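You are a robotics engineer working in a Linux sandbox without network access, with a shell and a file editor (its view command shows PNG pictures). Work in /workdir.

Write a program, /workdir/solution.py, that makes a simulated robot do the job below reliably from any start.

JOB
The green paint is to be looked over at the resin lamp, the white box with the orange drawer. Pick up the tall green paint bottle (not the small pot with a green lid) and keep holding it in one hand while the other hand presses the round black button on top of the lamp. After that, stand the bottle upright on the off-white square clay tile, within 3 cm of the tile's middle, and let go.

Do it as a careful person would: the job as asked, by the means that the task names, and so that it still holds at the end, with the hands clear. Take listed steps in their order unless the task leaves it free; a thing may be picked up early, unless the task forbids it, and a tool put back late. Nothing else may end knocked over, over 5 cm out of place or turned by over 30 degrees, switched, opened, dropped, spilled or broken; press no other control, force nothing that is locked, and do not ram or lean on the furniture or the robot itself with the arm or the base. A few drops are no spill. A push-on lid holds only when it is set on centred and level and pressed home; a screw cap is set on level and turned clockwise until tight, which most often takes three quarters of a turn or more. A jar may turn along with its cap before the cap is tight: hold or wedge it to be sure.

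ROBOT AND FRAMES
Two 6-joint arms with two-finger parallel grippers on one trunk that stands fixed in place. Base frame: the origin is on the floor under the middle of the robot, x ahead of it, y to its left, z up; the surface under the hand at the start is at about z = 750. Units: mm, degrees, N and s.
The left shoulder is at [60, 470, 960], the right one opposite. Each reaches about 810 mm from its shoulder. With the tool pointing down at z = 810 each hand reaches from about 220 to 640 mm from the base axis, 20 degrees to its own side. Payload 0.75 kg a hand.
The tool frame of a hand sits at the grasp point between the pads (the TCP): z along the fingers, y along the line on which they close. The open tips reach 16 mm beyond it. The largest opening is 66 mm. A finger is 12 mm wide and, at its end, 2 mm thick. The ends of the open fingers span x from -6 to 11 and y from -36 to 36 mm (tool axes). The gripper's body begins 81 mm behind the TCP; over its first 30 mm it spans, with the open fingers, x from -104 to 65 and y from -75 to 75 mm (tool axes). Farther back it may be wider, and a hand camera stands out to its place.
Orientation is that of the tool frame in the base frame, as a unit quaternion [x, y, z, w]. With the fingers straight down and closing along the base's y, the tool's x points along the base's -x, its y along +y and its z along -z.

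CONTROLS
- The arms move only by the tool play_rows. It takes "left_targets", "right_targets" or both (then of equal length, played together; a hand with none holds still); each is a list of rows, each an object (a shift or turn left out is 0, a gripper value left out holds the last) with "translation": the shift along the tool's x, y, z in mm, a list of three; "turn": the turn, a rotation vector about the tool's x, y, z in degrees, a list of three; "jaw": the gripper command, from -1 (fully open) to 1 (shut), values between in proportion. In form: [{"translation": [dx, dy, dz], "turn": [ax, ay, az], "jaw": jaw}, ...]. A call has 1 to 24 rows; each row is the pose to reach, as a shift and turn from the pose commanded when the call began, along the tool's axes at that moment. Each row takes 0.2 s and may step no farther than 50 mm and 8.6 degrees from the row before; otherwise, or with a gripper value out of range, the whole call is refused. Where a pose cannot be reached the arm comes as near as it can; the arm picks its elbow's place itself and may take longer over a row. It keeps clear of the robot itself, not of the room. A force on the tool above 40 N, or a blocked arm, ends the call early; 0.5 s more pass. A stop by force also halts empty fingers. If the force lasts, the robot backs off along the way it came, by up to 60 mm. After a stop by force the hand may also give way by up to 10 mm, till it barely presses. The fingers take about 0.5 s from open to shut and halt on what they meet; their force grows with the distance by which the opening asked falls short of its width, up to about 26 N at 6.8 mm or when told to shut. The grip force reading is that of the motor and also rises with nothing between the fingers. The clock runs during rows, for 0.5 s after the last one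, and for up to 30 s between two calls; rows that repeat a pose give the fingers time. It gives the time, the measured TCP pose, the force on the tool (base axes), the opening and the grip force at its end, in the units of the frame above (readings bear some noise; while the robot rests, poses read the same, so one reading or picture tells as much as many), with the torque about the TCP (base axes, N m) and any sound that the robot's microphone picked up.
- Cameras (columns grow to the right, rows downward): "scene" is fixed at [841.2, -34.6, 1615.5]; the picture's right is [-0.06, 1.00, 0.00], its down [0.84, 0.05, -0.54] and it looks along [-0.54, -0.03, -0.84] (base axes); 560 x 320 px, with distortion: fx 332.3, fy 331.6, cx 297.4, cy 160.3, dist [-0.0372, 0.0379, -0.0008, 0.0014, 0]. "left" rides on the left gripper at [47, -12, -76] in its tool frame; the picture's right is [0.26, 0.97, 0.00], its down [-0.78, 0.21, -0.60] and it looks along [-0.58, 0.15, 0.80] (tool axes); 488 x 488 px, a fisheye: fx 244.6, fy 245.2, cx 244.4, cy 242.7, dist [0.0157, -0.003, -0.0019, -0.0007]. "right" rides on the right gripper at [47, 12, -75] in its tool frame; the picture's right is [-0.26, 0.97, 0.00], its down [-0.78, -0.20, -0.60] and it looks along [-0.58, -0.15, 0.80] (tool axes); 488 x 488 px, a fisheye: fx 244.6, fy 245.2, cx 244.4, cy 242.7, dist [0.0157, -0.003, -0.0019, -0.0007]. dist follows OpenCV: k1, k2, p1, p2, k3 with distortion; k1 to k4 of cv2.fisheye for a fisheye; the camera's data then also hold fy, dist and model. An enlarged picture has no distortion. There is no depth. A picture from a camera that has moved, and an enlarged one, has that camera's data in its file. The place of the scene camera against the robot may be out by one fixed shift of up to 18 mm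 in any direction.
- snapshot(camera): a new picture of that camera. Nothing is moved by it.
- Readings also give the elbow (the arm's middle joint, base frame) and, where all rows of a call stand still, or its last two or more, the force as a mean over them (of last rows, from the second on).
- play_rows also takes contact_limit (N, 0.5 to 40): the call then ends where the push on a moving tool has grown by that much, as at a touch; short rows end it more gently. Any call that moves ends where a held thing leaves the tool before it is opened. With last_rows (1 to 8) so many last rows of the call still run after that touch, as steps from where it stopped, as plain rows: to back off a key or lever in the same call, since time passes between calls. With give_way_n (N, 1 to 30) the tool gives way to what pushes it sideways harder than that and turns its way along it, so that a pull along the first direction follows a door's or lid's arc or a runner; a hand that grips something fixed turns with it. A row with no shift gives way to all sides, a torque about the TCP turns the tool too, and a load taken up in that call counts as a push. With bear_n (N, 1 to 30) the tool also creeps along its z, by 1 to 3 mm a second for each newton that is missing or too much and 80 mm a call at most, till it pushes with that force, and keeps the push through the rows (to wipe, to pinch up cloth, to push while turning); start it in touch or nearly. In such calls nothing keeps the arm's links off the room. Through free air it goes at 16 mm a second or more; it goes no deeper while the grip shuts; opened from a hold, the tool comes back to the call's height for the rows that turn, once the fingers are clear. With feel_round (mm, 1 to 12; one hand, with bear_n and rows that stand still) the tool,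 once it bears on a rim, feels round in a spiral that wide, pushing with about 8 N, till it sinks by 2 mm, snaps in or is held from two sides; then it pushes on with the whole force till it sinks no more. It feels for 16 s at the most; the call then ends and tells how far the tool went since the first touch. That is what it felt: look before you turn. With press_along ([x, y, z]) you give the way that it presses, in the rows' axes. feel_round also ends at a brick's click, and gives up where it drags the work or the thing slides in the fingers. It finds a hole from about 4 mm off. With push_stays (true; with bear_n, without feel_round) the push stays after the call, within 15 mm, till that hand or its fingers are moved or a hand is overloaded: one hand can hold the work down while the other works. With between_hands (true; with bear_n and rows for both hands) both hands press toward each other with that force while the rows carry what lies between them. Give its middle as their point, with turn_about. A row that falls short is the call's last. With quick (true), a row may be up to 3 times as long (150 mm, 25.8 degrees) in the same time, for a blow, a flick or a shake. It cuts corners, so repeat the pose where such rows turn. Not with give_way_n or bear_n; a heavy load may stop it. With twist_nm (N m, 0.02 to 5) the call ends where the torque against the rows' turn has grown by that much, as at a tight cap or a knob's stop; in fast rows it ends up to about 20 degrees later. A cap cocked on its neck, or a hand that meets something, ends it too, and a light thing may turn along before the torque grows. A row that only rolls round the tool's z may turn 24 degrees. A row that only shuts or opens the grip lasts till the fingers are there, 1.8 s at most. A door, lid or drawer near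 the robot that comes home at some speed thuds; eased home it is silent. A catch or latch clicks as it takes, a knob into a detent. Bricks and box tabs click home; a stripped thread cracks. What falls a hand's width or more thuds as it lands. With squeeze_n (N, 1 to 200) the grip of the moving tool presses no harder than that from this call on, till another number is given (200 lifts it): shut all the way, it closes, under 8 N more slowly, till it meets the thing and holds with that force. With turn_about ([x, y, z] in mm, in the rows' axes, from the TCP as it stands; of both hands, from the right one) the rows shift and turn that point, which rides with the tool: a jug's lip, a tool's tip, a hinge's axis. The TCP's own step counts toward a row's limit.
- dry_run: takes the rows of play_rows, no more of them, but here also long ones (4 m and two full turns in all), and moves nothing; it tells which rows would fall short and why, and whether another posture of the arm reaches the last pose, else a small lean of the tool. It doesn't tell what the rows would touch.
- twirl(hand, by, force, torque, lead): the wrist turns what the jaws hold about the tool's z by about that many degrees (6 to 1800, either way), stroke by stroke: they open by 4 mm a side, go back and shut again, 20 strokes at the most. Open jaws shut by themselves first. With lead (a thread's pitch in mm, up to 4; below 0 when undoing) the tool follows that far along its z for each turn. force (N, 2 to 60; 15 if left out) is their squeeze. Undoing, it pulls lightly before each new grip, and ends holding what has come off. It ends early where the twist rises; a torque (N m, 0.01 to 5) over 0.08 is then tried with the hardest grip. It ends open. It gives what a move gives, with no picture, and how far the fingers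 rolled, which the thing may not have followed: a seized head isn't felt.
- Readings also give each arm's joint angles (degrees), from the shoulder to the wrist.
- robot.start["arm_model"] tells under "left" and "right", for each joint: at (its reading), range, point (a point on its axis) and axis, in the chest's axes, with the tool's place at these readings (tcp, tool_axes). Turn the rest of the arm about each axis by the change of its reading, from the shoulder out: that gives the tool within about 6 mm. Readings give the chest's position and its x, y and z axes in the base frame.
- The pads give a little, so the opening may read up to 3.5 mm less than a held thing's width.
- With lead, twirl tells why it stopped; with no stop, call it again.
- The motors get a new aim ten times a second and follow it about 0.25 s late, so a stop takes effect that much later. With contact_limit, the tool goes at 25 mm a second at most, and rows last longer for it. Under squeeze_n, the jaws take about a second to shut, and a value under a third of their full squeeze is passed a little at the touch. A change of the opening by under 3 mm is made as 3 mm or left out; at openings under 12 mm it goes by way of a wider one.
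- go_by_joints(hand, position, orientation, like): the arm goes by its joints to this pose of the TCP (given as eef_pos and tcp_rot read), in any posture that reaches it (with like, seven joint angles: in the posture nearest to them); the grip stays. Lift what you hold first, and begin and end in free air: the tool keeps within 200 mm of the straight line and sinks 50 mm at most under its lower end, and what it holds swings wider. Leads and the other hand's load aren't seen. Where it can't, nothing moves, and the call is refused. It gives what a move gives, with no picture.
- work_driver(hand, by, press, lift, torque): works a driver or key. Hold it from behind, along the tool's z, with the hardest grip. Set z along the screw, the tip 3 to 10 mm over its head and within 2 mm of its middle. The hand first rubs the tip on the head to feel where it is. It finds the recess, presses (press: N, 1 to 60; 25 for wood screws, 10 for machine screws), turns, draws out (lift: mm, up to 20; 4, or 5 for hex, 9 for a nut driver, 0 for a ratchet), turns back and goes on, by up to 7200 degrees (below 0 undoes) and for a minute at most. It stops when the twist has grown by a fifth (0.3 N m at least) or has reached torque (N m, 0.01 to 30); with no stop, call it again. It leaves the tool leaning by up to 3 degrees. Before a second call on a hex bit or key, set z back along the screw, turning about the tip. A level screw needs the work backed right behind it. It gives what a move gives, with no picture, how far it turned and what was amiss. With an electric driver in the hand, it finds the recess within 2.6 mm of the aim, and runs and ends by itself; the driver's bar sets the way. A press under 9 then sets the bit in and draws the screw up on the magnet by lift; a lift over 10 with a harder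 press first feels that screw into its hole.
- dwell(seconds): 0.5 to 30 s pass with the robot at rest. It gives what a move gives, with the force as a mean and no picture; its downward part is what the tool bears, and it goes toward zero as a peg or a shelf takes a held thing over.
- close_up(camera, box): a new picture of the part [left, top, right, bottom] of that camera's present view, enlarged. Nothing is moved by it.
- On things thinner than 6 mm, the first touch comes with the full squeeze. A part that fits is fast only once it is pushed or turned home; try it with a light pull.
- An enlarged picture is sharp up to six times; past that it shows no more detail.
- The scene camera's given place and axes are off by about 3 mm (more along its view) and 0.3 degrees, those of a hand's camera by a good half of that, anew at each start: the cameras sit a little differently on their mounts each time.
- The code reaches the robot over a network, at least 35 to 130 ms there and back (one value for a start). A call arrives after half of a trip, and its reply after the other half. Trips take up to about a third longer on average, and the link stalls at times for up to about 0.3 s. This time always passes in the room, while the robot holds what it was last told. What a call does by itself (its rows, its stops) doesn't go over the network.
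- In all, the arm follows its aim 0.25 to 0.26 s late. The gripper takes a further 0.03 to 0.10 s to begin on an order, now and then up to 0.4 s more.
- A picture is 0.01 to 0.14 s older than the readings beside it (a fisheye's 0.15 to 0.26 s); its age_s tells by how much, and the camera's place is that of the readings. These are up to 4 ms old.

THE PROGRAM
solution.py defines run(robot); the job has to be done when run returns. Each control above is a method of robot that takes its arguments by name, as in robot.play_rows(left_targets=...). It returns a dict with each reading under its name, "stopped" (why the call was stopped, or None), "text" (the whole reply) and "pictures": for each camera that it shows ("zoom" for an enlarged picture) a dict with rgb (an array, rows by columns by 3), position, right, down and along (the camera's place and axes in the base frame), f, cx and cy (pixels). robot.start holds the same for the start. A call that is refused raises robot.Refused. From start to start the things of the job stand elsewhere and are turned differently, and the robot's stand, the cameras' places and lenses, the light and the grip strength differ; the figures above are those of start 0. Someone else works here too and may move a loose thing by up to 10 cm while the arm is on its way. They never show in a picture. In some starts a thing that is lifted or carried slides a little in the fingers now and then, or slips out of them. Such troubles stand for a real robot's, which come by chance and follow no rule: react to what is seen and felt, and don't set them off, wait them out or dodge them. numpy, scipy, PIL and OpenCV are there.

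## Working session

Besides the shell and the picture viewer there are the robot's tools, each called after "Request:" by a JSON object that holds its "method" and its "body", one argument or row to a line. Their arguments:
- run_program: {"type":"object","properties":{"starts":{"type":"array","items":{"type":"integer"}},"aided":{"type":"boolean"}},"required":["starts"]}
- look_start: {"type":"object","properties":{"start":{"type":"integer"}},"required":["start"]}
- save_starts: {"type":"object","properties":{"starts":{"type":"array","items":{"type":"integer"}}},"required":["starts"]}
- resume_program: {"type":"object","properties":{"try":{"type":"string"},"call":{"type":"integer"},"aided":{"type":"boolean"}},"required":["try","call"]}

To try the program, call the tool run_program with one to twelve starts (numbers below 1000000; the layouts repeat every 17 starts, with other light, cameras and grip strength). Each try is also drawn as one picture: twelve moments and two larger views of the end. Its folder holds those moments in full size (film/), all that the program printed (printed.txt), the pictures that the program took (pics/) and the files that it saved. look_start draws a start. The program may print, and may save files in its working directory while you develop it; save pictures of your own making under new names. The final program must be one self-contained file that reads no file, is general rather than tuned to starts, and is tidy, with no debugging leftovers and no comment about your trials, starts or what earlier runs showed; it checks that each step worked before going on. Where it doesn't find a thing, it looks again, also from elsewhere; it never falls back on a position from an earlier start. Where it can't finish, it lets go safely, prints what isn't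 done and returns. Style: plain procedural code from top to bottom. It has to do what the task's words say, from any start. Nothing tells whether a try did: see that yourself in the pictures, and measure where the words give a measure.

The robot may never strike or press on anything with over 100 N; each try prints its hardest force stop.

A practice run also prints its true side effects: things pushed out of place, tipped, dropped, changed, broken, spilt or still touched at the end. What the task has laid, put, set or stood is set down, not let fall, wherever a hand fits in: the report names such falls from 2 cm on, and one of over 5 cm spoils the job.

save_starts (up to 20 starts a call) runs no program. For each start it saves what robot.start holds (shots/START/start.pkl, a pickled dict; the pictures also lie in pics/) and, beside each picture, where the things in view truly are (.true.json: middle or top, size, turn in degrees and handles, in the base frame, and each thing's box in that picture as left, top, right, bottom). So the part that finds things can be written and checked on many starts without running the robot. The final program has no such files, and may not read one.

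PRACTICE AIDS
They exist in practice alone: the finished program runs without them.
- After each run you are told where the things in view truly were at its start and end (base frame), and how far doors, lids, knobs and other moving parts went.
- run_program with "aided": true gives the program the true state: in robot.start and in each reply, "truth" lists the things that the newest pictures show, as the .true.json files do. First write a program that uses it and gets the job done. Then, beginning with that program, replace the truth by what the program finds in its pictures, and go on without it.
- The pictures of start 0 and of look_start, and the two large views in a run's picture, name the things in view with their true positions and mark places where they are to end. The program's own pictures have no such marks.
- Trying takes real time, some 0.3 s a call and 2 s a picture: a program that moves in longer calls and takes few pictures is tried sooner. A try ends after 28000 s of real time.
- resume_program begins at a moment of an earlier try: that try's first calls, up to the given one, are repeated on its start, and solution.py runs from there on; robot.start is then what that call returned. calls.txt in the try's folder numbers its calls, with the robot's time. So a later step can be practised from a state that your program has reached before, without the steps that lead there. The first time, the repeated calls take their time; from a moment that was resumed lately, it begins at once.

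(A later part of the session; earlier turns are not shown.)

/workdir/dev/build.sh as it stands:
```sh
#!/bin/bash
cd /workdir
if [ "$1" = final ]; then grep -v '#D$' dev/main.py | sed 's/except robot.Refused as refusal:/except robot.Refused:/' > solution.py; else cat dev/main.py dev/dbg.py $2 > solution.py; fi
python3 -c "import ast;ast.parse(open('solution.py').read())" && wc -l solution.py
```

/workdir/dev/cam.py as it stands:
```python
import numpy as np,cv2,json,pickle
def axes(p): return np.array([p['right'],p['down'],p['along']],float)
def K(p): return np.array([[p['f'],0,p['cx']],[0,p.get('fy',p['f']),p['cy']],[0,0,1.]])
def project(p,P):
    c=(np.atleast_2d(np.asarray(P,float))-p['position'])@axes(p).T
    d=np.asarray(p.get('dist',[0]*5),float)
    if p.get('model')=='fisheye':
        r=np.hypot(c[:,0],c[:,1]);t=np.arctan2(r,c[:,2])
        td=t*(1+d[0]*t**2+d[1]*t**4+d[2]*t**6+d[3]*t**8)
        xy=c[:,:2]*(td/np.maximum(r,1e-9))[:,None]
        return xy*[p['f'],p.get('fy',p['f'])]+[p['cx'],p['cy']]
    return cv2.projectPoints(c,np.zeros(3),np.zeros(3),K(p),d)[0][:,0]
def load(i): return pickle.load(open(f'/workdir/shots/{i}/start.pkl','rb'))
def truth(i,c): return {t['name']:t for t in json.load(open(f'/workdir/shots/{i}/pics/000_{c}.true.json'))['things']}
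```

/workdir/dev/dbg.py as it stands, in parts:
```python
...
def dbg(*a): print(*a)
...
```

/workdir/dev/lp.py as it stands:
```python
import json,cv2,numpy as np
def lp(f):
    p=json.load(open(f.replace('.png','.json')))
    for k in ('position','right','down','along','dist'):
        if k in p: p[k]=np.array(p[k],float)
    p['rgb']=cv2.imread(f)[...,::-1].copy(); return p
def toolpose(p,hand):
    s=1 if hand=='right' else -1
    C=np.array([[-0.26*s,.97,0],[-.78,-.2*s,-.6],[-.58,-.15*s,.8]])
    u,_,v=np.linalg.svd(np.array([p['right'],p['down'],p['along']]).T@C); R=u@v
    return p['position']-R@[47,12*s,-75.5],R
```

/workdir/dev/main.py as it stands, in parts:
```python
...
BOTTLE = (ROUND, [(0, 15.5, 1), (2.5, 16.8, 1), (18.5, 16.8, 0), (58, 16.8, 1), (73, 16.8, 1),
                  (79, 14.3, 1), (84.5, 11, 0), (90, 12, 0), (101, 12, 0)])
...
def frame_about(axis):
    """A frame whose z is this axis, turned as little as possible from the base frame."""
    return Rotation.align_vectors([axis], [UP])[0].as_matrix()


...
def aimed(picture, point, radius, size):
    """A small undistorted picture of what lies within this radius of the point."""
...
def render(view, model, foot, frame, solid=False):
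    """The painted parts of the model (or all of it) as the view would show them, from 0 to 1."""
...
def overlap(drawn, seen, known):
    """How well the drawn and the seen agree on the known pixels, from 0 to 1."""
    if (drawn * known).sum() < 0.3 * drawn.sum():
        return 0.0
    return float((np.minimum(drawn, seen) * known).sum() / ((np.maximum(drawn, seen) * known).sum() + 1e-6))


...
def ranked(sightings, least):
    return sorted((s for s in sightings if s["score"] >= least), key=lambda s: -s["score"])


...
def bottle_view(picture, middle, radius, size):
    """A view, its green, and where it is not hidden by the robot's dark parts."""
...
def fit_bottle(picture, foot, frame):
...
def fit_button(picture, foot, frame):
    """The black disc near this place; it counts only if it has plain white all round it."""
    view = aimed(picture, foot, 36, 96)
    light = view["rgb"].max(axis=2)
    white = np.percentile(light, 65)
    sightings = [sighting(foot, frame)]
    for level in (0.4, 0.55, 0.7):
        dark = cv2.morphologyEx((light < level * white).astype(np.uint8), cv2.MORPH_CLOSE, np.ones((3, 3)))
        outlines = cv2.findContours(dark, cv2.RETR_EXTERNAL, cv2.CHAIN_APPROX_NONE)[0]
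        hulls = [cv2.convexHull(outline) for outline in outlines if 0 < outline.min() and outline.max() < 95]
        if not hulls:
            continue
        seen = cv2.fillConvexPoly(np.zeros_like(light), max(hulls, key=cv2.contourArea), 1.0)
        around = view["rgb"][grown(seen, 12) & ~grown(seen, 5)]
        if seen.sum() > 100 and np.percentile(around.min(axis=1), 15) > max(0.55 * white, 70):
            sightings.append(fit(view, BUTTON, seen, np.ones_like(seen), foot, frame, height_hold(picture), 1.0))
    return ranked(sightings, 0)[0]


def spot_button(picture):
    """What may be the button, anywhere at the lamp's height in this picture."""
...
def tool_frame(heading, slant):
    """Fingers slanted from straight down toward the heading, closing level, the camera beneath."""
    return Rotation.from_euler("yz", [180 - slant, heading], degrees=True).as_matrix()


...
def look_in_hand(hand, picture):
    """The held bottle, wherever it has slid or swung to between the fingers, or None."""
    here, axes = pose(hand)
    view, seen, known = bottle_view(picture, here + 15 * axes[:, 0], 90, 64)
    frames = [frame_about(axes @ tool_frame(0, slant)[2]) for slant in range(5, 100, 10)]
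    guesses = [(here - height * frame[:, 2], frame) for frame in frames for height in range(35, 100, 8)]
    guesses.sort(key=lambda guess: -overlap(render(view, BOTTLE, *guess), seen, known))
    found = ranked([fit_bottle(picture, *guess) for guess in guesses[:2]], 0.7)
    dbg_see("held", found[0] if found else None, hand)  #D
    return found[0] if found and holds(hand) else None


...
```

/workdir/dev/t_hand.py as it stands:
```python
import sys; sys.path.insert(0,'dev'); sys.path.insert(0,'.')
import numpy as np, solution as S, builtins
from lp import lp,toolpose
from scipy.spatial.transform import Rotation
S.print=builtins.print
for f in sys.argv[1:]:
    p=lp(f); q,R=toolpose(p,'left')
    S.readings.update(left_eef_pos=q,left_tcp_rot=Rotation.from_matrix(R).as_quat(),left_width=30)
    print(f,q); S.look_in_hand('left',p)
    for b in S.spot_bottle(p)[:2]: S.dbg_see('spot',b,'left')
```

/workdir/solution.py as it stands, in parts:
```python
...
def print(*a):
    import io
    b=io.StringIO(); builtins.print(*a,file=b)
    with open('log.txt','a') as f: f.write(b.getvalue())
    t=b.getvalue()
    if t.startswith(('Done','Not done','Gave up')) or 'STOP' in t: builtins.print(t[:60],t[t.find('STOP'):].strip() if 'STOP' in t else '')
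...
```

```bash
cd /workdir && export OMP_NUM_THREADS=1 && python3 - <<'E'
s=open('dev/main.py').read()
def rep(old,new):
    global s
    assert s.count(old)==1,(s.count(old),old)
    s=s.replace(old,new)
rep("bottle_view(picture, here + 15 * axes[:, 0], 90, 64)","bottle_view(picture, here + 25 * axes[:, 0], 110, 72)")
rep("for height in range(35, 100, 8)]","for height in range(35, 108, 8)]")
rep("for guess in guesses[:2]], 0.7)","for guess in guesses[:3]], 0.7)")
open('dev/main.py','w').write(s)
E
dev/build.sh; time python3 dev/t_hand.py runs/007_start34/pics/{028,048,049,086,127}_left.png | grep -v spot
cat > dev/test_scene.py <<'E'
import sys,time,os,builtins; sys.path.insert(0,'dev'); sys.path.insert(0,'.')
import solution as S, numpy as np
from cam import load,truth
for i in (sorted(map(int,os.listdir('shots'))) if len(sys.argv)<2 else map(int,sys.argv[1:])):
    p=load(i)['pictures']['scene']; T=truth(i,'scene'); t=time.time()
    out=[]
    for f,n,z in ((S.spot_bottle,'acrylic paint bottle',750),(S.spot_tile,'dry clay tile',750),(S.spot_button,'resin lamp button',840)):
        r=f(p)[:3]
        out.append(' '.join(f"{np.linalg.norm((s['foot']-[*T[n]['centre'][:2],z])[:2]):.0f}/{s['score']:.2f}" for s in r) if n in T else 'n/a')
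    print(i,' | '.join(out),round(time.time()-t))
E
python3 dev/test_scene.py
```

```text
852 solution.py
runs/007_start34/pics/028_left.png [ 282.2 -171.7  873.3]
    held [ 288.2 -160.   810.6] axis [ -2.2 -31.6] 0.72 0.61 tool [56.   2.2 31. ]
runs/007_start34/pics/048_left.png [ 285.2 -174.8  869.7]
    held None
runs/007_start34/pics/049_left.png [ 285.2 -174.9  870. ]
    held None
runs/007_start34/pics/086_left.png [ 289.7 -189.4  868.9]
    held [ 294.2 -183.3  774.4] axis [-0.9 -0.8] 0.89 1.0 tool [80.8  1.4 49.6]
runs/007_start34/pics/127_left.png [ 289.9 -189.6  871.5]
    held [ 295.  -182.9  816.1] axis [-1.5 -6.7] 0.81 1.0 tool [49.8  1.8 25.8]
0 15/0.82 571/0.54 112/0.51 | 16/0.98 157/0.81 172/0.77 | 7/0.93 3
1 13/0.80 124/0.61 479/0.61 | 15/0.97 187/0.79 114/0.71 | 4/0.95 2
2 19/0.82 525/0.78 130/0.61 | 20/0.97 543/0.79 281/0.79 | 13/0.95 2
3 20/0.84 | 18/0.97 | 17/0.90 205/0.70 2
4 13/0.80 384/0.52 456/0.49 | 15/0.96 161/0.76 | 7/0.95 2
5 14/0.82 301/0.49 375/0.49 | 17/0.97 693/0.80 194/0.71 | 8/0.95 688/0.58 621/0.51 2
6 10/0.86 | 10/0.98 206/0.74 | 11/0.95 204/0.86 213/0.84 2
7 17/0.83 | 20/0.98 268/0.70 560/0.70 | 11/0.91 194/0.60 3
8 12/0.84 | 10/0.98 | 12/0.94 203/0.75 2
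9 9/0.86 50/0.45 | 8/0.98 209/0.77 | 10/0.92 212/0.82 203/0.82 2
10 7/0.83 | 7/0.98 | 4/0.87 180/0.60 190/0.59 3
11 27/0.83 151/0.63 391/0.57 | 25/0.96 550/0.73 204/0.73 | 18/0.91 594/0.65 198/0.49 3
12 15/0.78 534/0.56 | 15/0.98 244/0.82 206/0.77 | 10/0.87 3
13 9/0.83 | 11/0.97 292/0.74 522/0.73 | 5/0.82 194/0.54 3
14 15/0.87 55/0.46 | 9/0.98 368/0.73 222/0.71 | 20/0.95 213/0.88 220/0.87 2
15 20/0.86 146/0.50 | 22/0.96 276/0.78 538/0.74 | 10/0.95 201/0.52 3
16 14/0.87 130/0.47 | 14/0.97 175/0.72 | 13/0.95 206/0.76 208/0.70 3
17 22/0.87 145/0.63 64/0.46 | 16/0.98 190/0.73 184/0.71 | 20/0.94 220/0.82 228/0.82 2
18 15/0.86 484/0.68 472/0.62 | 11/0.98 474/0.83 | 16/0.92 225/0.77 213/0.58 2
19 19/0.85 136/0.63 60/0.45 | 18/0.97 564/0.73 | 12/0.95 211/0.85 221/0.83 3
20 15/0.84 | 11/0.98 184/0.70 | 15/0.93 211/0.90 219/0.88 1
21 23/0.83 392/0.46 372/0.46 | 26/0.97 152/0.80 205/0.71 | 16/0.96 2
22 13/0.79 305/0.58 373/0.50 | 14/0.97 686/0.83 193/0.76 | 12/0.96 2
23 12/0.79 400/0.55 449/0.50 | 15/0.96 448/0.80 182/0.80 | 9/0.92 3
24 14/0.85 | 18/0.97 278/0.75 549/0.73 | 12/0.84 210/0.53 200/0.52 2
25 11/0.83 132/0.58 447/0.51 | 12/0.97 507/0.78 | 9/0.88 3
26 14/0.81 418/0.57 427/0.52 | 15/0.97 314/0.73 305/0.71 | 12/0.88 204/0.71 213/0.69 2
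27 27/0.75 | 33/0.97 | 22/0.95 532/0.76 531/0.74 2
28 19/0.86 467/0.73 404/0.67 | 16/0.98 242/0.73 | 22/0.93 219/0.87 227/0.85 2
29 3/0.83 448/0.53 554/0.48 | 2/0.92 630/0.77 737/0.77 | 7/0.95 681/0.82 239/0.76 3
30 23/0.78 434/0.52 514/0.49 | 31/0.96 281/0.78 569/0.75 | 17/0.96 1
31 14/0.81 519/0.59 471/0.53 | 14/0.97 445/0.73 193/0.71 | 11/0.52 177/0.46 3
32 4/0.79 517/0.63 453/0.49 | 7/0.97 285/0.78 310/0.71 | 3/0.95 3
33 11/0.86 | 8/0.97 | 14/0.95 205/0.74 2
34 12/0.79 464/0.45 | 28/0.82 749/0.77 538/0.72 | 13/0.93 643/0.76 209/0.69 3
35 27/0.84 144/0.62 304/0.46 | 21/0.98 297/0.74 192/0.71 | 22/0.94 221/0.82 3
36 13/0.53 62/0.49 488/0.47 | 14/0.94 1036/0.75 560/0.72 | 14/0.90 859/0.64 241/0.61 2
real	0m2.602s
user	0m2.464s
sys	0m0.073s
```

```bash
cd /workdir && export OMP_NUM_THREADS=1 && cat > /tmp/t.py <<'E'
import sys; sys.path.insert(0,'dev'); sys.path.insert(0,'.')
import numpy as np, solution as S, builtins, cv2
from lp import lp,toolpose
from cam import load,truth
S.print=builtins.print
p=lp('runs/007_start34/pics/048_left.png'); here,axes=toolpose(p,'left')
view, seen, known = S.bottle_view(p, here + 25 * axes[:, 0], 110, 72)
G=[(S.overlap(S.render(view,S.BOTTLE,here-h*f[:,2],f),seen,known),sl,h,f) for sl in range(5,100,10) for f in [S.frame_about(axes@S.tool_frame(0,sl)[2])] for h in range(35,108,8)]
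G.sort(key=lambda g:-g[0])
for g in G[:8]:
    r=S.fit_bottle(p,here-g[2]*g[3][:,2],g[3]); print(g[:3],r['foot'],r['score'],np.degrees(r['frame'][:2,2]))
ims=[]
for i in (20,14,6,28):
    p=load(i)['pictures']['scene']
    for s in S.spot_button(p)[:3]:
        ims.append(cv2.resize(S.aimed(p,s['foot'],60,96)['rgb'][...,::-1],(192,192)))
cv2.imwrite('/tmp/s.png',np.vstack([np.hstack(ims[:6]),np.hstack(ims[6:12])]))
E
python3 /tmp/t.py
```

```text
(0.48791342973709106, 75, 107) [ 285.8 -148.4  768. ] 0.6321702599525452 [  4.1 -15.6]
(0.4832196533679962, 85, 107) [ 285.  -147.2  768.2] 0.6408769488334656 [  5.1 -16.8]
(0.47215360403060913, 65, 107) [ 284.5 -145.7  769.3] 0.6455653309822083 [  5.4 -17.2]
(0.4718402624130249, 45, 107) [ 293.6 -177.2  771.1] 0.847727358341217 [-2.4  9.6]
(0.4702000617980957, 95, 107) [ 293.1 -130.4  773.8] 0.6405618786811829 [ -1.8 -28.8]
(0.4175707697868347, 55, 107) [ 293.7 -177.2  771.5] 0.8473449945449829 [-2.5  9.8]
(0.4008782207965851, 75, 99) [ 283.8 -145.9  769.2] 0.643122136592865 [  5.9 -17.3]
(0.3732103705406189, 65, 99) [ 283.6 -144.8  769.5] 0.6459301114082336 [  6.1 -18. ][ WARN:0@2.023] global loadsave.cpp:1063 imwrite_ Unsupported depth image for selected encoder is fallbacked to CV_8U.
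```

View /tmp/s.png

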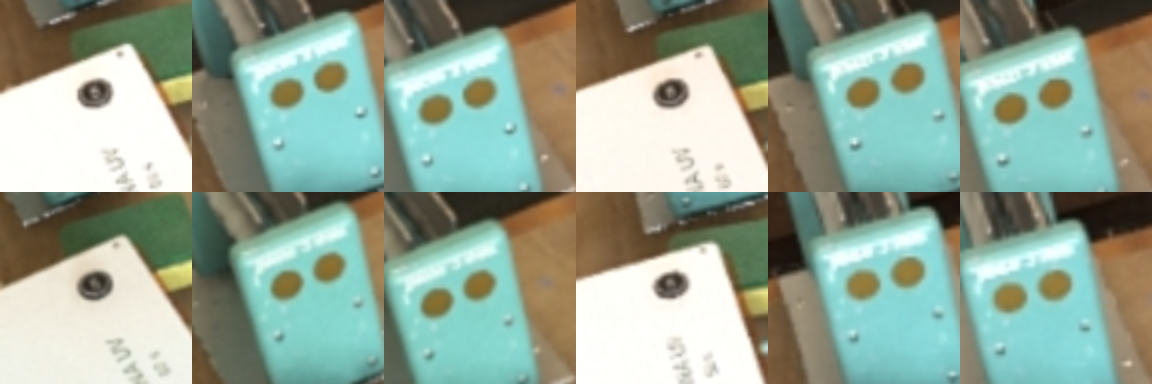

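```bash
cd /workdir && export OMP_NUM_THREADS=1 && python3 - <<'E'
s=open('dev/main.py').read()
def rep(old,new):
    global s
    assert s.count(old)==1,(s.count(old),old)
    s=s.replace(old,new)
rep('''    frames = [frame_about(axes @ tool_frame(0, slant)[2]) for slant in range(5, 100, 10)]
    guesses = [(here - height * frame[:, 2], frame) for frame in frames for height in range(35, 108, 8)]
    guesses.sort(key=lambda guess: -overlap(render(view, BOTTLE, *guess), seen, known))
    found = ranked([fit_bottle(picture, *guess) for guess in guesses[:3]], 0.7)
''','''    fits = []
    for slants in ((5, 15, 25), (35, 45), (55, 65), (75, 85, 95)):
        frames = [frame_about(axes @ tool_frame(0, slant)[2]) for slant in slants]
        guesses = [(here - height * frame[:, 2], frame) for frame in frames for height in range(35, 108, 8)]
        fits.append(fit_bottle(picture, *max(guesses, key=lambda g: overlap(render(view, BOTTLE, *g), seen, known))))
    found = ranked(fits, 0.7)
''')
rep('''        if seen.sum() > 100 and np.percentile(around.min(axis=1), 15) > max(0.55 * white, 70):
''','''        if seen.sum() < 100 or np.percentile(around.min(axis=1), 15) < max(0.55 * white, 70):
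            continue
        tint = np.median(view["rgb"][seen > 0], axis=0) / np.median(around, axis=0)
        dbg_tint(tint)  #D
        if np.ptp(tint) < 0.25:
''')
open('dev/main.py','w').write(s)
open('dev/dbg.py','a').write("\ndef dbg_tint(t): pass\n")
E
dev/build.sh; python3 dev/t_hand.py runs/007_start34/pics/{028,048,049,086,127}_left.png | grep -v spot
cat > /tmp/t.py <<'E'
import sys,glob; sys.path.insert(0,'dev'); sys.path.insert(0,'.')
import numpy as np, solution as S, builtins, cv2
from lp import lp,toolpose
from cam import load,truth
S.print=builtins.print
T=[]
S.dbg_tint=lambda t:T.append(round(float(np.ptp(t)),2))
for i in range(37):
    p=load(i)['pictures']['scene']; c=truth(i,'scene')['resin lamp button']['centre']
    r=S.spot_button(p)
    T.clear()
    if r: S.fit_button(p,r[0]['foot'],r[0]['frame'])
    print(i,[(int(np.linalg.norm((s['foot']-c)[:2])),round(s['score'],2)) for s in r[:3]],T)
for f in sorted(glob.glob('runs/007*/pics/*_right.png')):
    if '000_' in f: continue
    p=lp(f); r=S.spot_button(p); T.clear()
    if r: S.fit_button(p,r[0]['foot'],r[0]['frame'])
    print(f,[round(s['score'],2) for s in r[:3]],T)
E
python3 /tmp/t.py
```

```text
860 solution.py
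runs/007_start34/pics/028_left.png [ 282.2 -171.7  873.3]
    held [ 288.2 -160.   810.6] axis [ -2.2 -31.6] 0.72 0.61 tool [56.   2.2 31. ]
runs/007_start34/pics/048_left.png [ 285.2 -174.8  869.7]
    held [ 293.6 -177.2  771.1] axis [-2.4  9.6] 0.85 1.0 tool [74.   4.7 65.6]
runs/007_start34/pics/049_left.png [ 285.2 -174.9  870. ]
    held [ 293.6 -177.4  771.4] axis [-2.4  9.7] 0.84 1.0 tool [74.   4.7 65.6]
runs/007_start34/pics/086_left.png [ 289.7 -189.4  868.9]
    held [ 294.2 -183.6  774.1] axis [-0.9 -0.7] 0.9 1.0 tool [80.8  1.4 49.9]
runs/007_start34/pics/127_left.png [ 289.9 -189.6  871.5]
    held [ 294.9 -183.2  816.1] axis [-1.4 -6.3] 0.83 1.0 tool [49.6  1.7 26. ]
0 [(6, 0.93)] [0.06, 0.06, 0.05]
1 [(4, 0.95)] [0.04, 0.04, 0.04]
2 [(13, 0.95)] [0.06, 0.05, 0.05]
3 [(17, 0.9)] [0.08, 0.08, 0.07]
4 [(6, 0.95)] [0.01, 0.03, 0.02]
5 [(7, 0.95), (688, 0.58), (621, 0.51)] [0.04, 0.01, 0.02]
6 [(10, 0.95)] [0.04, 0.04, 0.03]
7 [(11, 0.91)] [0.08, 0.07, 0.08]
8 [(12, 0.94)] [0.06, 0.07, 0.06]
9 [(10, 0.92)] [0.07, 0.07, 0.06]
10 [(4, 0.87)] [0.06, 0.06, 0.07]
11 [(18, 0.91), (594, 0.65)] [0.08, 0.07, 0.08]
12 [(9, 0.87)] [0.07, 0.07, 0.07]
13 [(5, 0.82)] [0.06, 0.07, 0.06]
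14 [(19, 0.95)] [0.06, 0.06, 0.06]
15 [(10, 0.95)] [0.05, 0.05, 0.04]
16 [(13, 0.95)] [0.08, 0.08, 0.07]
17 [(20, 0.94)] [0.05, 0.06, 0.05]
18 [(16, 0.92)] [0.03, 0.03, 0.02]
19 [(11, 0.95)] [0.08, 0.08, 0.08]
20 [(15, 0.93)] [0.06, 0.06, 0.06]
21 [(15, 0.96)] [0.04, 0.04, 0.04]
22 [(11, 0.96)] [0.03, 0.03, 0.04]
23 [(8, 0.92)] [0.07, 0.07, 0.07]
24 [(11, 0.84)] [0.08, 0.07, 0.07]
25 [(9, 0.88)] [0.04, 0.04, 0.04]
26 [(12, 0.88)] [0.05, 0.05, 0.05]
27 [(22, 0.95), (531, 0.76), (531, 0.74)] [0.05, 0.05, 0.04]
28 [(22, 0.93)] [0.06, 0.06, 0.05]
29 [(7, 0.95), (680, 0.82), (239, 0.76)] [0.04, 0.03, 0.03]
30 [(17, 0.96)] [0.04, 0.04, 0.03]
31 [(11, 0.52), (177, 0.46)] [0.09, 0.09]
32 [(2, 0.95)] [0.05, 0.05, 0.05]
33 [(13, 0.95)] [0.04, 0.04, 0.04]
34 [(12, 0.93), (642, 0.76), (208, 0.69)] [0.04, 0.04, 0.03]
35 [(22, 0.94)] [0.06, 0.05, 0.05]
36 [(13, 0.9), (858, 0.64), (240, 0.61)] [0.07, 0.08, 0.08]
runs/007_start15/pics/050_right.png [0.91, 0.72] [0.07, 0.07, 0.06]
runs/007_start15/pics/052_right.png [0.95, 0.68, 0.49] [0.03, 0.04, 0.05]
runs/007_start15/pics/054_right.png [] []
runs/007_start27/pics/026_right.png [0.94, 0.61, 0.47] [0.05, 0.04, 0.03]
runs/007_start27/pics/028_right.png [0.94, 0.78] [0.05, 0.05, 0.06]
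runs/007_start27/pics/030_right.png [0.95, 0.81, 0.81] [0.07, 0.11, 0.11]
runs/007_start3/pics/026_right.png [0.9, 0.71, 0.54] [0.04, 0.03, 0.04]
runs/007_start3/pics/028_right.png [0.94, 0.83, 0.54] [0.03, 0.02, 0.03]
runs/007_start3/pics/038_right.png [0.91, 0.49] [0.03, 0.02, 0.02]
runs/007_start3/pics/040_right.png [0.95, 0.5] [0.04, 0.05, 0.03]
runs/007_start3/pics/043_right.png [0.95, 0.61] [0.07, 0.07, 0.06]
runs/007_start31/pics/026_right.png [0.9, 0.67, 0.49] [0.05, 0.06, 0.04]
runs/007_start31/pics/028_right.png [0.9, 0.54, 0.5] [0.06, 0.07, 0.07]
runs/007_start31/pics/031_right.png [0.88, 0.56, 0.52] [0.08, 0.11, 0.09]
runs/007_start34/pics/130_right.png [0.95] [0.05, 0.05, 0.06]
runs/007_start34/pics/132_right.png [0.93] [0.07, 0.06, 0.06]
runs/007_start34/pics/134_right.png [0.91] [0.07, 0.13, 0.14]
runs/007_start36/pics/021_right.png [0.92] [0.11, 0.11]
runs/007_start36/pics/043_right.png [0.93, 0.77] [0.07, 0.07, 0.06]
runs/007_start36/pics/045_right.png [0.94, 0.86] [0.11, 0.12, 0.1]
runs/007_start36/pics/047_right.png [0.92, 0.84] [0.1, 0.14, 0.13]
```

```bash
cd /workdir && sed -n '/^press_button/,/^park/p' runs/007_start3/log.txt | cut -c1-200; echo; head -40 runs/007_start36/log.txt | cut -c1-150
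```

```text
press_button>move r 28.7 [ 637.5 -163.   956.8] lag [1.7 2.2 0.3] F [-18 -11   0] w 32.4 J [28 33 73  0 23  0] 
    guess spot_button [ 697.2 -118.1  833.5] axis [ 0.4 -0.5] 0.9 
press_button>nudge r 32.5 [ 691.1 -120.8  897.6] lag [ 0.3  0.9 -0.4] F [-28 -17   0] w 32.4 J [29 53 50 -1 26  1] 
    button [ 679.1 -126.4  845.2] axis [ 1.4 -0.3] 0.94 tool [48.8  0.7 23.2]
press_button>park>move r 34.1 [ 690.6 -121.   938.2] lag [ 0.5  0.2 31.8] F [-5 -3 -7] w 32.4 J [29 52 41 -1 38  1] 
park>move>nudge r 35.6 [ 691.9 -120.2  967.8] lag [-0.3 -0.4 34. ] F [ 9  5 -4] w 32.4 J [29 50 41 -1 38  1] 
press_button>move r 45.9 [ 634.  -165.3  956.4] lag [2.5 3.1 0.7] F [-19 -10   0] w 32.4 J [27 33 74  1 23  0] 
    guess spot_button [ 687.9 -123.6  842.8] axis [ 0.7 -0.5] 0.91 
press_button>nudge r 49.2 [ 679.1 -127.3  906.1] lag [1.2 1.4 0.8] F [-20 -13   1] w 32.4 J [29 48 56 -2 24  2] 
    button [ 680.9 -126.3  844.6] axis [ 1.3 -0.6] 0.95 tool [46.1  0.2 40.8]
press_button>nudge r 51.1 [ 672.7 -130.4  883.7] lag [-0.7  0.1  3. ] F [11  7  2] w 32.4 J [29 48 60 -2 20  3] 
    button [ 682.6 -127.1  843. ] axis [ 1.5 -0.9] 0.95 tool [24.6 -1.7 34. ]
press_button>push_down r 52.3 [ 672.9 -130.   883.1] lag [-1.1 -1.8 -0.4] F [7 5 3] w 32.4 J [29 48 61 -2 19  3] 
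press_button>push_down r 53.4 [ 671.4 -130.9  878.6] lag [ 0.1 -2.7  0.1] F [9 6 4] w 32.4 J [29 48 61 -2 19  2] 
press_button>push_down r 54.4 [ 672.8 -131.4  879.2] lag [-0.6 -3.3 -4.5] F [6 5 5] w 32.4 J [29 48 61 -2 18  2] 
press_button>push_down r 55.4 [ 672.4 -131.8  877.1] lag [-0.4 -3.7 -6.4] F [5 4 6] w 32.4 J [29 48 62 -2 18  2] 
press_button>push_down r 56.4 [ 672.6 -132.8  873.1] lag [-0.6 -3.3 -6.4] F [3 2 6] w 32.4 J [29 49 62 -1 17  2] 
press_button>push_down r 57.4 [ 672.3 -133.   867.2] lag [-0.4 -2.9 -4.5] F [-2 -1  6] w 32.4 J [29 49 62 -1 17  2] 
press_button>push_down r 58.4 [ 673.2 -132.9  866.6] lag [-1.2 -2.7 -7.9] F [-2 -1  5] w 32.4 J [29 49 62 -1 16  2]  heard: click
press_button>push_down r 59.4 [ 674.  -132.6  865.2] lag [ -2.5  -2.7 -10.5] F [2 0 8] w 32.4 J [29 50 62 -2 16  2] 
press_button r 61.1 [ 671.9 -133.3  911.8] lag [ 2.1  0.7 33.4] F [ 3  3 -7] w 32.4 J [29 47 56 -1 28  1] 
park>move r 62.2 [ 670.3 -132.9  940.6] lag [ 1.6 -0.4 29.4] F [-5 -2 -9] w 32.4 J [29 46 50  0 37  1] 

park>travel>move r 1.4 [ 349.3 -420.  1070.8] lag [0.7 0.  9.2] F [ 0  1 -6] w 66.0 J [  9 -17 107   0  82   0] 
    guess spot_button [ 694.7 -170.2  840. ] axis [0.1 0.8] 0.9 
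      close-up [ 695.4 -170.3  840. ] axis [0.  0.8] 0.96 
    guess spot_tile [237.4 -57.9 750. ] axis [-2.4  1. ] 0.93 
      close-up [238.4 -59.2 750. ] axis [-2.8  2.1] 0.92 
    guess spot_bottle [ 267.8 -141.9  750. ] axis [ 0.7 -0.5] 0.65 
      close-up [ 270.2 -141.8  750. ] axis [ 0.1 -0.8] 0.65 
    guess spot_bottle [705.6  58.6 750. ] axis [-0.5 -0.8] 0.47 
      close-up [706.1  58.6 750. ] axis [-0.6 -1.4] 0.47 
    guess spot_bottle [773.4 119.3 766.3] axis [-52.6 -22.7] 0.45 
      close-up [772.5 118.6 765.8] axis [-52.3 -23.3] 0.46 
park>travel>move r 5.3 [ 349.8 -420.2 1072.5] lag [0.2 0.2 7.5] F [ 3  1 -4] w 66.0 J [  9 -18 106   0  82   0] 
    guess spot_bottle [ 267.6 -141.9  750. ] axis [ 0.9 -0.3] 0.63 
      close-up [ 270.4 -141.9  749.9] axis [-0.  -0.6] 0.62 
    guess spot_bottle [705.4  59.  750. ] axis [-0.4 -0.8] 0.47 
      close-up [706.3  59.1 750. ] axis [-0.7 -1.6] 0.47 
    guess spot_bottle [773.5 119.2 766.2] axis [-52.7 -22.6] 0.45 
      close-up [772.3 118.5 765.5] axis [-52.2 -23.6] 0.46 
park>travel>move l 10.2 [ 349.3  421.1 1077.6] lag [ 0.7 -1.1  2.4] F [10 -3  6] w 66.0 J [  8 -18 106   1  83  -1] 
    guess spot_bottle [ 267.2 -142.2  750. ] axis [ 1.2 -0. ] 0.61 
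      close-up [ 270.3 -141.7  750. ] axis [ 0.1 -0.6] 0.61 
    guess spot_bottle [705.6  58.6 750. ] axis [-0.4 -0.9] 0.47 
      close-up [706.5  59.4 750.1] axis [-0.8 -1.8] 0.47 
    guess spot_bottle [773.4 119.2 766. ] axis [-52.7 -22.5] 0.45 
      close-up [772.8 118.5 765.2] axis [-52.4 -23.1] 0.46 
search>travel>move r 13.6 [ 419.5 -231.7 1080.5] lag [ 0.5  1.7 -0.5] F [-16 -11 -11] w 66.0 J [33 14 66  0 98 13] 
    guess spot_bottle [ 252.5 -140.3  756.3] axis [ 7.4 -8.3] 0.77 
      close-up [ 260.1 -146.4  756.8] axis [ 2.9 -4.3] 0.8 
park>travel>move r 16.7 [ 353.3 -418.3 1077. ] lag [-3.3 -1.7  3. ] F [12  3  7] w 66.0 J [  9 -17 105   0  83   0] 
take left {'left': np.float64(0.5), 'right': np.float64(1.25)}
take_bottle>pick_up>set_jaw l 17.6 [ 348.7  421.3 1077.2] lag [ 1.3 -1.3  2.8] F [8 0 3] w 66.0 J [  8 -18 106   1  82  -1] 
pick_up>travel>move l 22.5 [294.1 -45.8 916.2] lag [-0.  -2.  -4.6] F [-10  13   1] w 66.0 J [ 53  29  89  61  44 -93] 
    guess spot_bottle [ 260.6 -148.5  746.6] axis [ 0.4 -3. ] 0.92 
pick_up>close_in>nudge l 25.7 [277.7 -96.5 849.9] lag [ 0.  -2.  -4.8] F [-9 16  3] w 66.0 J [ 58  41  81  65  39 -95] 
    bottle [ 262.6 -148.8  748.9] axis [ 0.3 -2.4] 0.91 tool [ 42.5   1.8 106.6]
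pick_up>close_in>nudge l 27.4 [ 270.9 -126.2  827. ] lag [-0.2 -1.4 -5.4] F [-9 16  4] w 66.0 J [ 60  48  73  64  38 -92] 
    bottle [ 263.7 -148.8  750.2] axis [ 0.1 -2.4] 0.89 tool [43.8  0.7 67.4]
pick_up>close_in>nudge l 29.0 [ 264.8 -152.5  804. ] lag [-1.7 -1.4 -5.5] F [-9 19  6] w 66.0 J [ 62  54  65  62  36 -87] 
    bottle [ 264.2 -149.6  749. ] axis [ 0.2 -4. ] 0.9 tool [43.7 -0.5 33.6]
take_bottle>pick_up>set_jaw l 30.6 [ 265.7 -154.   803.9] lag [-2.6  0.1 -5.4] F [-9 18  5] w 32.5 J [ 62  54  65  61  36 -87] 
```

Request:
{"method": "run_program", "body": {
  "starts": [15,1,6,14,2,13]
}}

```text
start 15: the program ran to its end; ended at 637 s after 563 calls; force stops 0; side effects: stock2 green tipped; picture: runs/010_start15/film.png
truly, at the start (base frame, mm): acrylic paint bottle middle [340.0, -193.0, 799.0], turned -14.0 degrees; resin lamp button middle [685.0, -180.0, 843.0], slid to -0.0 (shut 0.0, open 2.0); dry clay tile middle [239.0, -75.0, 754.0], turned 126.0 degrees; lid middle [340.0, -193.0, 846.0], turned -14.0 degrees; clay roller crank middle [616.0, -493.0, 874.0], turned to 0.0 degrees (shut 0.0, open 360.0); back roller middle [644.0, -445.0, 855.0], turned to 0.0 degrees (shut 0.0, open 360.0); pink polymer clay slab middle [510.0, -270.0, 754.0], turned -84.0 degrees; clay disc middle [511.0, 20.0, 754.0], turned -90.0 degrees; clay disc middle [510.0, 90.0, 754.0], turned -90.0 degrees; rinsing cup middle [575.0, -28.0, 788.0], turned -90.0 degrees; sponge middle [635.0, -265.0, 766.0]; yellow clay ball middle [616.0, 50.0, 763.0]
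truly, at the end (base frame, mm): acrylic paint bottle middle [363.0, -23.0, 767.0], turned -6.0 degrees; resin lamp button middle [685.0, -180.0, 843.0], slid to -0.0 (shut 0.0, open 2.0); dry clay tile middle [239.0, -75.0, 754.0], turned 126.0 degrees; clay roller crank middle [616.0, -493.0, 874.0], turned to 0.0 degrees (shut 0.0, open 360.0); back roller middle [644.0, -445.0, 855.0], turned to 0.0 degrees (shut 0.0, open 360.0); pink polymer clay slab middle [510.0, -270.0, 754.0], turned -84.0 degrees; ribbed modelling tool middle [562.0, 373.0, 754.0], turned -160.0 degrees; pink booklet cover middle [587.0, 490.0, 753.0], turned to -0.0 degrees (shut 0.0, open 178.0); pink booklet middle [587.0, 491.0, 751.0], turned -98.0 degrees
truly, parts that move: resin lamp button slides from 0 (shut) to 2 (open) mm: -0 at the start, -0 to -0 on the way, -0 at the end; clay roller crank turns from 0 (shut) to 360 (open) degrees: 0 at the start, 0 to 0 on the way, 0 at the end; back roller turns from 0 (shut) to 360 (open) degrees: 0 at the start, 0 to 0 on the way, 0 at the end; resin lamp drawer slides from 0 (shut) to 100 (open) mm: 0 at the start, 0 to 0 on the way, 0 at the end; pink booklet cover turns from 0 (shut) to 178 (open) degrees: -0 at the start, -0 to -0 on the way, -0 at the end
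take_bottle>pick_up>move r 101.7 [ 349.1 -209.9  855. ] lag  STOP stopped in row 7 (right hand): the held thing left the tool; the commanded pose is now the
take_bottle>pick_up>move r 129.6 [ 345.7 -278.2  830.6] lag  STOP stopped in row 8 (right hand): the held thing left the tool; the commanded pose is now the
take_bottle>pick_up>move r 320.5 [330.7  -8.9 818.2] lag [0. STOP stopped in row 7 (right hand): the held thing left the tool; the commanded pose is now the
Gave up: the bottle could not be picked up
 
Not done: pressing the button with the bottle in hand; stand

start 1: the program ran to its end; ended at 102 s after 98 calls; force stops 0; side effects: none; picture: runs/010_start1/film.png
truly, at the start (base frame, mm): acrylic paint bottle middle [287.0, -180.0, 799.0], turned 161.0 degrees; resin lamp button middle [685.0, -180.0, 843.0], slid to -0.0 (shut 0.0, open 2.0); dry clay tile middle [405.0, 31.0, 754.0], turned 52.0 degrees; lid middle [287.0, -180.0, 846.0], turned 161.0 degrees; clay roller crank middle [616.0, -493.0, 874.0], turned to 0.0 degrees (shut 0.0, open 360.0); clay disc middle [511.0, 20.0, 754.0], turned -90.0 degrees; clay disc middle [510.0, 90.0, 754.0], turned -90.0 degrees; back roller middle [644.0, -445.0, 855.0], turned to 0.0 degrees (shut 0.0, open 360.0); rinsing cup middle [575.0, -28.0, 788.0], turned -90.0 degrees; pink polymer clay slab middle [510.0, -270.0, 754.0], turned -84.0 degrees; yellow clay ball middle [616.0, 50.0, 763.0]; sponge middle [635.0, -265.0, 766.0]; green paint pot lid middle [699.0, 69.0, 779.0], turned -90.0 degrees; green paint pot middle [699.0, 69.0, 765.0], turned -90.0 degrees; red paint pot lid middle [688.0, 192.0, 779.0], turned -90.0 degrees; resin pot lid middle [722.0, 9.0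, 779.0], turned -90.0 degrees
truly, at the end (base frame, mm): acrylic paint bottle middle [407.0, 25.0, 807.0], turned 171.0 degrees; resin lamp button middle [685.0, -180.0, 843.0], slid to -0.0 (shut 0.0, open 2.0); dry clay tile middle [405.0, 31.0, 754.0], turned 53.0 degrees; lid middle [407.0, 25.0, 854.0], turned 171.0 degrees; clay disc middle [510.0, 90.0, 754.0], turned -90.0 degrees; clay disc middle [511.0, 20.0, 754.0], turned -90.0 degrees; rinsing cup middle [575.0, -28.0, 788.0], turned -90.0 degrees; yellow clay ball middle [616.0, 50.0, 763.0]; clay roller crank middle [616.0, -493.0, 874.0], turned to 0.0 degrees (shut 0.0, open 360.0); red paint pot lid middle [688.0, 192.0, 779.0], turned -90.0 degrees; green paint pot lid middle [699.0, 69.0, 779.0], turned -90.0 degrees; back roller middle [644.0, -445.0, 855.0], turned to 0.0 degrees (shut 0.0, open 360.0); red paint pot middle [688.0, 192.0, 765.0], turned -90.0 degrees; ribbed modelling tool middle [562.0, 373.0, 754.0], turned -160.0 degrees; green paint pot middle [699.0, 69.0, 765.0], turned -90.0 degrees; blue paint pot lid middle [728.0, 138.0, 779.0], turned -90.0 degrees
truly, parts that move: resin lamp button slides from 0 (shut) to 2 (open) mm: -0 at the start, -0 to 1.5 on the way, -0 at the end; clay roller crank turns from 0 (shut) to 360 (open) degrees: 0 at the start, 0 to 0 on the way, 0 at the end; back roller turns from 0 (shut) to 360 (open) degrees: 0 at the start, 0 to 0 on the way, 0 at the end; resin lamp drawer slides from 0 (shut) to 100 (open) mm: 0 at the start, 0 to 0 on the way, 0 at the end
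Done.

start 6: the program ran to its end; ended at 117 s after 103 calls; force stops 0; side effects: none; picture: runs/010_start6/film.png
truly, at the start (base frame, mm): acrylic paint bottle middle [361.0, -162.0, 799.0], turned -8.0 degrees; resin lamp button middle [635.0, -130.0, 843.0], slid to -0.0 (shut 0.0, open 2.0); dry clay tile middle [279.0, -69.0, 754.0], turned -128.0 degrees; clay roller crank middle [566.0, -443.0, 874.0], turned to 0.0 degrees (shut 0.0, open 360.0); back roller middle [594.0, -395.0, 855.0], turned to 0.0 degrees (shut 0.0, open 360.0); lid middle [361.0, -162.0, 846.0], turned -8.0 degrees; clay disc middle [461.0, 71.0, 754.0], turned -90.0 degrees; rinsing cup middle [525.0, 22.0, 788.0], turned -90.0 degrees; clay disc middle [460.0, 141.0, 754.0], turned -90.0 degrees; pink polymer clay slab middle [460.0, -220.0, 754.0], turned -84.0 degrees; yellow clay ball middle [566.0, 100.0, 763.0]; sponge middle [585.0, -215.0, 766.0]; green paint pot lid middle [649.0, 119.0, 779.0], turned -90.0 degrees; resin lamp drawer middle [633.0, -80.0, 774.0], slid to 0.0 (shut 0.0, open 100.0); green paint pot middle [649.0, 119.0, 765.0], turned -90.0 degrees; resin pot lid middle [672.0, 59.0, 779.0], turned -90.0 degrees
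truly, at the end (base frame, mm): acrylic paint bottle middle [279.0, -75.0, 807.0], turned -36.0 degrees; resin lamp button middle [635.0, -130.0, 843.0], slid to -0.0 (shut 0.0, open 2.0); dry clay tile middle [279.0, -70.0, 754.0], turned -128.0 degrees; lid middle [279.0, -74.0, 854.0], turned -36.0 degrees; clay disc middle [461.0, 71.0, 754.0], turned -90.0 degrees; clay disc middle [460.0, 141.0, 754.0], turned -90.0 degrees; rinsing cup middle [525.0, 22.0, 788.0], turned -90.0 degrees; clay roller crank middle [566.0, -443.0, 874.0], turned to 0.0 degrees (shut 0.0, open 360.0); back roller middle [594.0, -395.0, 855.0], turned to 0.0 degrees (shut 0.0, open 360.0); yellow clay ball middle [566.0, 100.0, 763.0]; pink polymer clay slab middle [460.0, -220.0, 754.0], turned -84.0 degrees; resin lamp drawer middle [633.0, -80.0, 774.0], slid to 0.0 (shut 0.0, open 100.0); green paint pot lid middle [649.0, 119.0, 779.0], turned -90.0 degrees; green paint pot middle [649.0, 119.0, 765.0], turned -90.0 degrees; sponge middle [585.0, -215.0, 766.0]; resin lamp middle [670.0, -80.0, 795.0], turned -90.0 degrees
truly, parts that move: resin lamp button slides from 0 (shut) to 2 (open) mm: -0 at the start, -0 to 1.5 on the way, -0 at the end; clay roller crank turns from 0 (shut) to 360 (open) degrees: 0 at the start, 0 to 0 on the way, 0 at the end; back roller turns from 0 (shut) to 360 (open) degrees: 0 at the start, 0 to 0 on the way, 0 at the end; resin lamp drawer slides from 0 (shut) to 100 (open) mm: 0 at the start, 0 to 0 on the way, 0 at the end
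Done.

start 14: the program ran to its end; ended at 86 s after 73 calls; force stops 0; side effects: none; picture: runs/010_start14/film.png
truly, at the start (base frame, mm): acrylic paint bottle middle [354.0, -176.0, 799.0], turned -165.0 degrees; resin lamp button middle [685.0, -130.0, 843.0], slid to -0.0 (shut 0.0, open 2.0); dry clay tile middle [344.0, 32.0, 754.0], turned 144.0 degrees; lid middle [354.0, -176.0, 846.0], turned -165.0 degrees; clay roller crank middle [616.0, -443.0, 874.0], turned to 0.0 degrees (shut 0.0, open 360.0); back roller middle [644.0, -395.0, 855.0], turned to 0.0 degrees (shut 0.0, open 360.0); pink polymer clay slab middle [510.0, -220.0, 754.0], turned -84.0 degrees; sponge middle [635.0, -215.0, 766.0]; clay disc middle [511.0, 71.0, 754.0], turned -90.0 degrees; clay disc middle [510.0, 141.0, 754.0], turned -90.0 degrees; rinsing cup middle [575.0, 22.0, 788.0], turned -90.0 degrees
truly, at the end (base frame, mm): acrylic paint bottle middle [347.0, 27.0, 807.0], turned -169.0 degrees; resin lamp button middle [685.0, -130.0, 843.0], slid to -0.0 (shut 0.0, open 2.0); dry clay tile middle [344.0, 32.0, 754.0], turned 144.0 degrees; lid middle [347.0, 27.0, 854.0], turned -169.0 degrees; clay disc middle [510.0, 141.0, 754.0], turned -90.0 degrees; clay disc middle [511.0, 71.0, 754.0], turned -90.0 degrees; rinsing cup middle [575.0, 22.0, 788.0], turned -90.0 degrees; clay roller crank middle [616.0, -443.0, 874.0], turned to 0.0 degrees (shut 0.0, open 360.0); yellow clay ball middle [616.0, 100.0, 763.0]; back roller middle [644.0, -395.0, 855.0], turned to 0.0 degrees (shut 0.0, open 360.0); green paint pot lid middle [699.0, 119.0, 779.0], turned -90.0 degrees; pink polymer clay slab middle [510.0, -220.0, 754.0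], turned -84.0 degrees; red paint pot lid middle [688.0, 242.0, 779.0], turned -90.0 degrees; green paint pot middle [699.0, 119.0, 765.0], turned -90.0 degrees; red paint pot middle [688.0, 242.0, 765.0], turned -90.0 degrees; ribbed modelling tool middle [562.0, 424.0, 754.0], turned -160.0 degrees
truly, parts that move: resin lamp button slides from 0 (shut) to 2 (open) mm: -0 at the start, -0 to 1.5 on the way, -0 at the end; clay roller crank turns from 0 (shut) to 360 (open) degrees: 0 at the start, 0 to 0 on the way, 0 at the end; back roller turns from 0 (shut) to 360 (open) degrees: 0 at the start, 0 to 0 on the way, 0 at the end; resin lamp drawer slides from 0 (shut) to 100 (open) mm: 0 at the start, 0 to 0 on the way, 0 at the end
Done.

start 2: the program ran to its end; ended at 79 s after 71 calls; force stops 0; side effects: none; picture: runs/010_start2/film.png
truly, at the start (base frame, mm): acrylic paint bottle middle [267.0, -155.0, 799.0], turned -82.0 degrees; resin lamp button middle [685.0, -180.0, 843.0], slid to -0.0 (shut 0.0, open 2.0); dry clay tile middle [236.0, -72.0, 754.0], turned 167.0 degrees; lid middle [267.0, -155.0, 846.0], turned -82.0 degrees; clay disc middle [511.0, 21.0, 754.0], turned -90.0 degrees; clay disc middle [510.0, 91.0, 754.0], turned -90.0 degrees; rinsing cup middle [575.0, -28.0, 788.0], turned -90.0 degrees; yellow clay ball middle [616.0, 50.0, 763.0]; pink polymer clay slab middle [510.0, -270.0, 754.0], turned -84.0 degrees; clay roller crank middle [616.0, -493.0, 874.0], turned to 0.0 degrees (shut 0.0, open 360.0); green paint pot lid middle [699.0, 69.0, 779.0], turned -90.0 degrees; back roller middle [644.0, -445.0, 855.0], turned to 0.0 degrees (shut 0.0, open 360.0); green paint pot middle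 [699.0, 69.0, 765.0], turned -90.0 degrees; red paint pot lid middle [688.0, 192.0, 779.0], turned -90.0 degrees; resin pot lid middle [722.0, 9.0, 779.0], turned -90.0 degrees; resin lamp drawer middle [683.0, -130.0, 774.0], slid to 0.0 (shut 0.0, open 100.0)
truly, at the end (base frame, mm): acrylic paint bottle middle [237.0, -80.0, 807.0], turned -114.0 degrees; resin lamp button middle [685.0, -180.0, 843.0], slid to -0.0 (shut 0.0, open 2.0); dry clay tile middle [236.0, -73.0, 754.0], turned 167.0 degrees; lid middle [237.0, -80.0, 854.0], turned -114.0 degrees; clay disc middle [511.0, 21.0, 754.0], turned -90.0 degrees; clay disc middle [510.0, 91.0, 754.0], turned -90.0 degrees; rinsing cup middle [575.0, -28.0, 788.0], turned -90.0 degrees; clay roller crank middle [616.0, -493.0, 874.0], turned to 0.0 degrees (shut 0.0, open 360.0); back roller middle [644.0, -445.0, 855.0], turned to 0.0 degrees (shut 0.0, open 360.0); yellow clay ball middle [616.0, 50.0, 763.0]; pink polymer clay slab middle [510.0, -270.0, 754.0], turned -84.0 degrees; green paint pot lid middle [699.0, 69.0, 779.0], turned -90.0 degrees
truly, parts that move: resin lamp button slides from 0 (shut) to 2 (open) mm: -0 at the start, -0 to 1.5 on the way, -0 at the end; clay roller crank turns from 0 (shut) to 360 (open) degrees: 0 at the start, 0 to 0 on the way, 0 at the end; back roller turns from 0 (shut) to 360 (open) degrees: 0 at the start, 0 to 0 on the way, 0 at the end; resin lamp drawer slides from 0 (shut) to 100 (open) mm: 0 at the start, 0 to 0 on the way, 0 at the end
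Done.

start 13: the program ran to its end; ended at 77 s after 66 calls; force stops 0; side effects: none; picture: runs/010_start13/film.png
truly, at the start (base frame, mm): acrylic paint bottle middle [351.0, -139.0, 799.0], turned -93.0 degrees; resin lamp button middle [685.0, -130.0, 843.0], slid to -0.0 (shut 0.0, open 2.0); dry clay tile middle [241.0, 25.0, 754.0], turned -22.0 degrees; lid middle [351.0, -139.0, 846.0], turned -93.0 degrees; pink polymer clay slab middle [510.0, -220.0, 754.0], turned -84.0 degrees; clay roller crank middle [616.0, -443.0, 874.0], turned to 0.0 degrees (shut 0.0, open 360.0); back roller middle [644.0, -395.0, 855.0], turned to 0.0 degrees (shut 0.0, open 360.0); sponge middle [635.0, -215.0, 766.0]; clay disc middle [511.0, 70.0, 754.0], turned -90.0 degrees; clay disc middle [510.0, 140.0, 754.0], turned -90.0 degrees; rinsing cup middle [575.0, 22.0, 788.0], turned -90.0 degrees; resin lamp drawer middle [683.0, -80.0, 774.0], slid to 0.0 (shut 0.0, open 100.0); resin lamp middle [720.0, -80.0, 795.0], turned -90.0 degrees
truly, at the end (base frame, mm): acrylic paint bottle middle [240.0, 20.0, 807.0], turned -127.0 degrees; resin lamp button middle [685.0, -130.0, 843.0], slid to -0.0 (shut 0.0, open 2.0); dry clay tile middle [242.0, 25.0, 754.0], turned -22.0 degrees; lid middle [240.0, 19.0, 854.0], turned -127.0 degrees; clay disc middle [511.0, 70.0, 754.0], turned -90.0 degrees; clay disc middle [510.0, 140.0, 754.0], turned -90.0 degrees; clay roller crank middle [616.0, -443.0, 874.0], turned to 0.0 degrees (shut 0.0, open 360.0); rinsing cup middle [575.0, 22.0, 788.0], turned -90.0 degrees; back roller middle [644.0, -395.0, 855.0], turned to 0.0 degrees (shut 0.0, open 360.0); yellow clay ball middle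 [616.0, 100.0, 763.0]; pink polymer clay slab middle [510.0, -220.0, 754.0], turned -84.0 degrees; green paint pot lid middle [699.0, 119.0, 779.0], turned -90.0 degrees
truly, parts that move: resin lamp button slides from 0 (shut) to 2 (open) mm: -0 at the start, -0 to 1.5 on the way, -0 at the end; clay roller crank turns from 0 (shut) to 360 (open) degrees: 0 at the start, 0 to 0 on the way, 0 at the end; back roller turns from 0 (shut) to 360 (open) degrees: 0 at the start, 0 to 0 on the way, 0 at the end; resin lamp drawer slides from 0 (shut) to 100 (open) mm: 0 at the start, 0 to 0 on the way, 0 at the end
Done.
```

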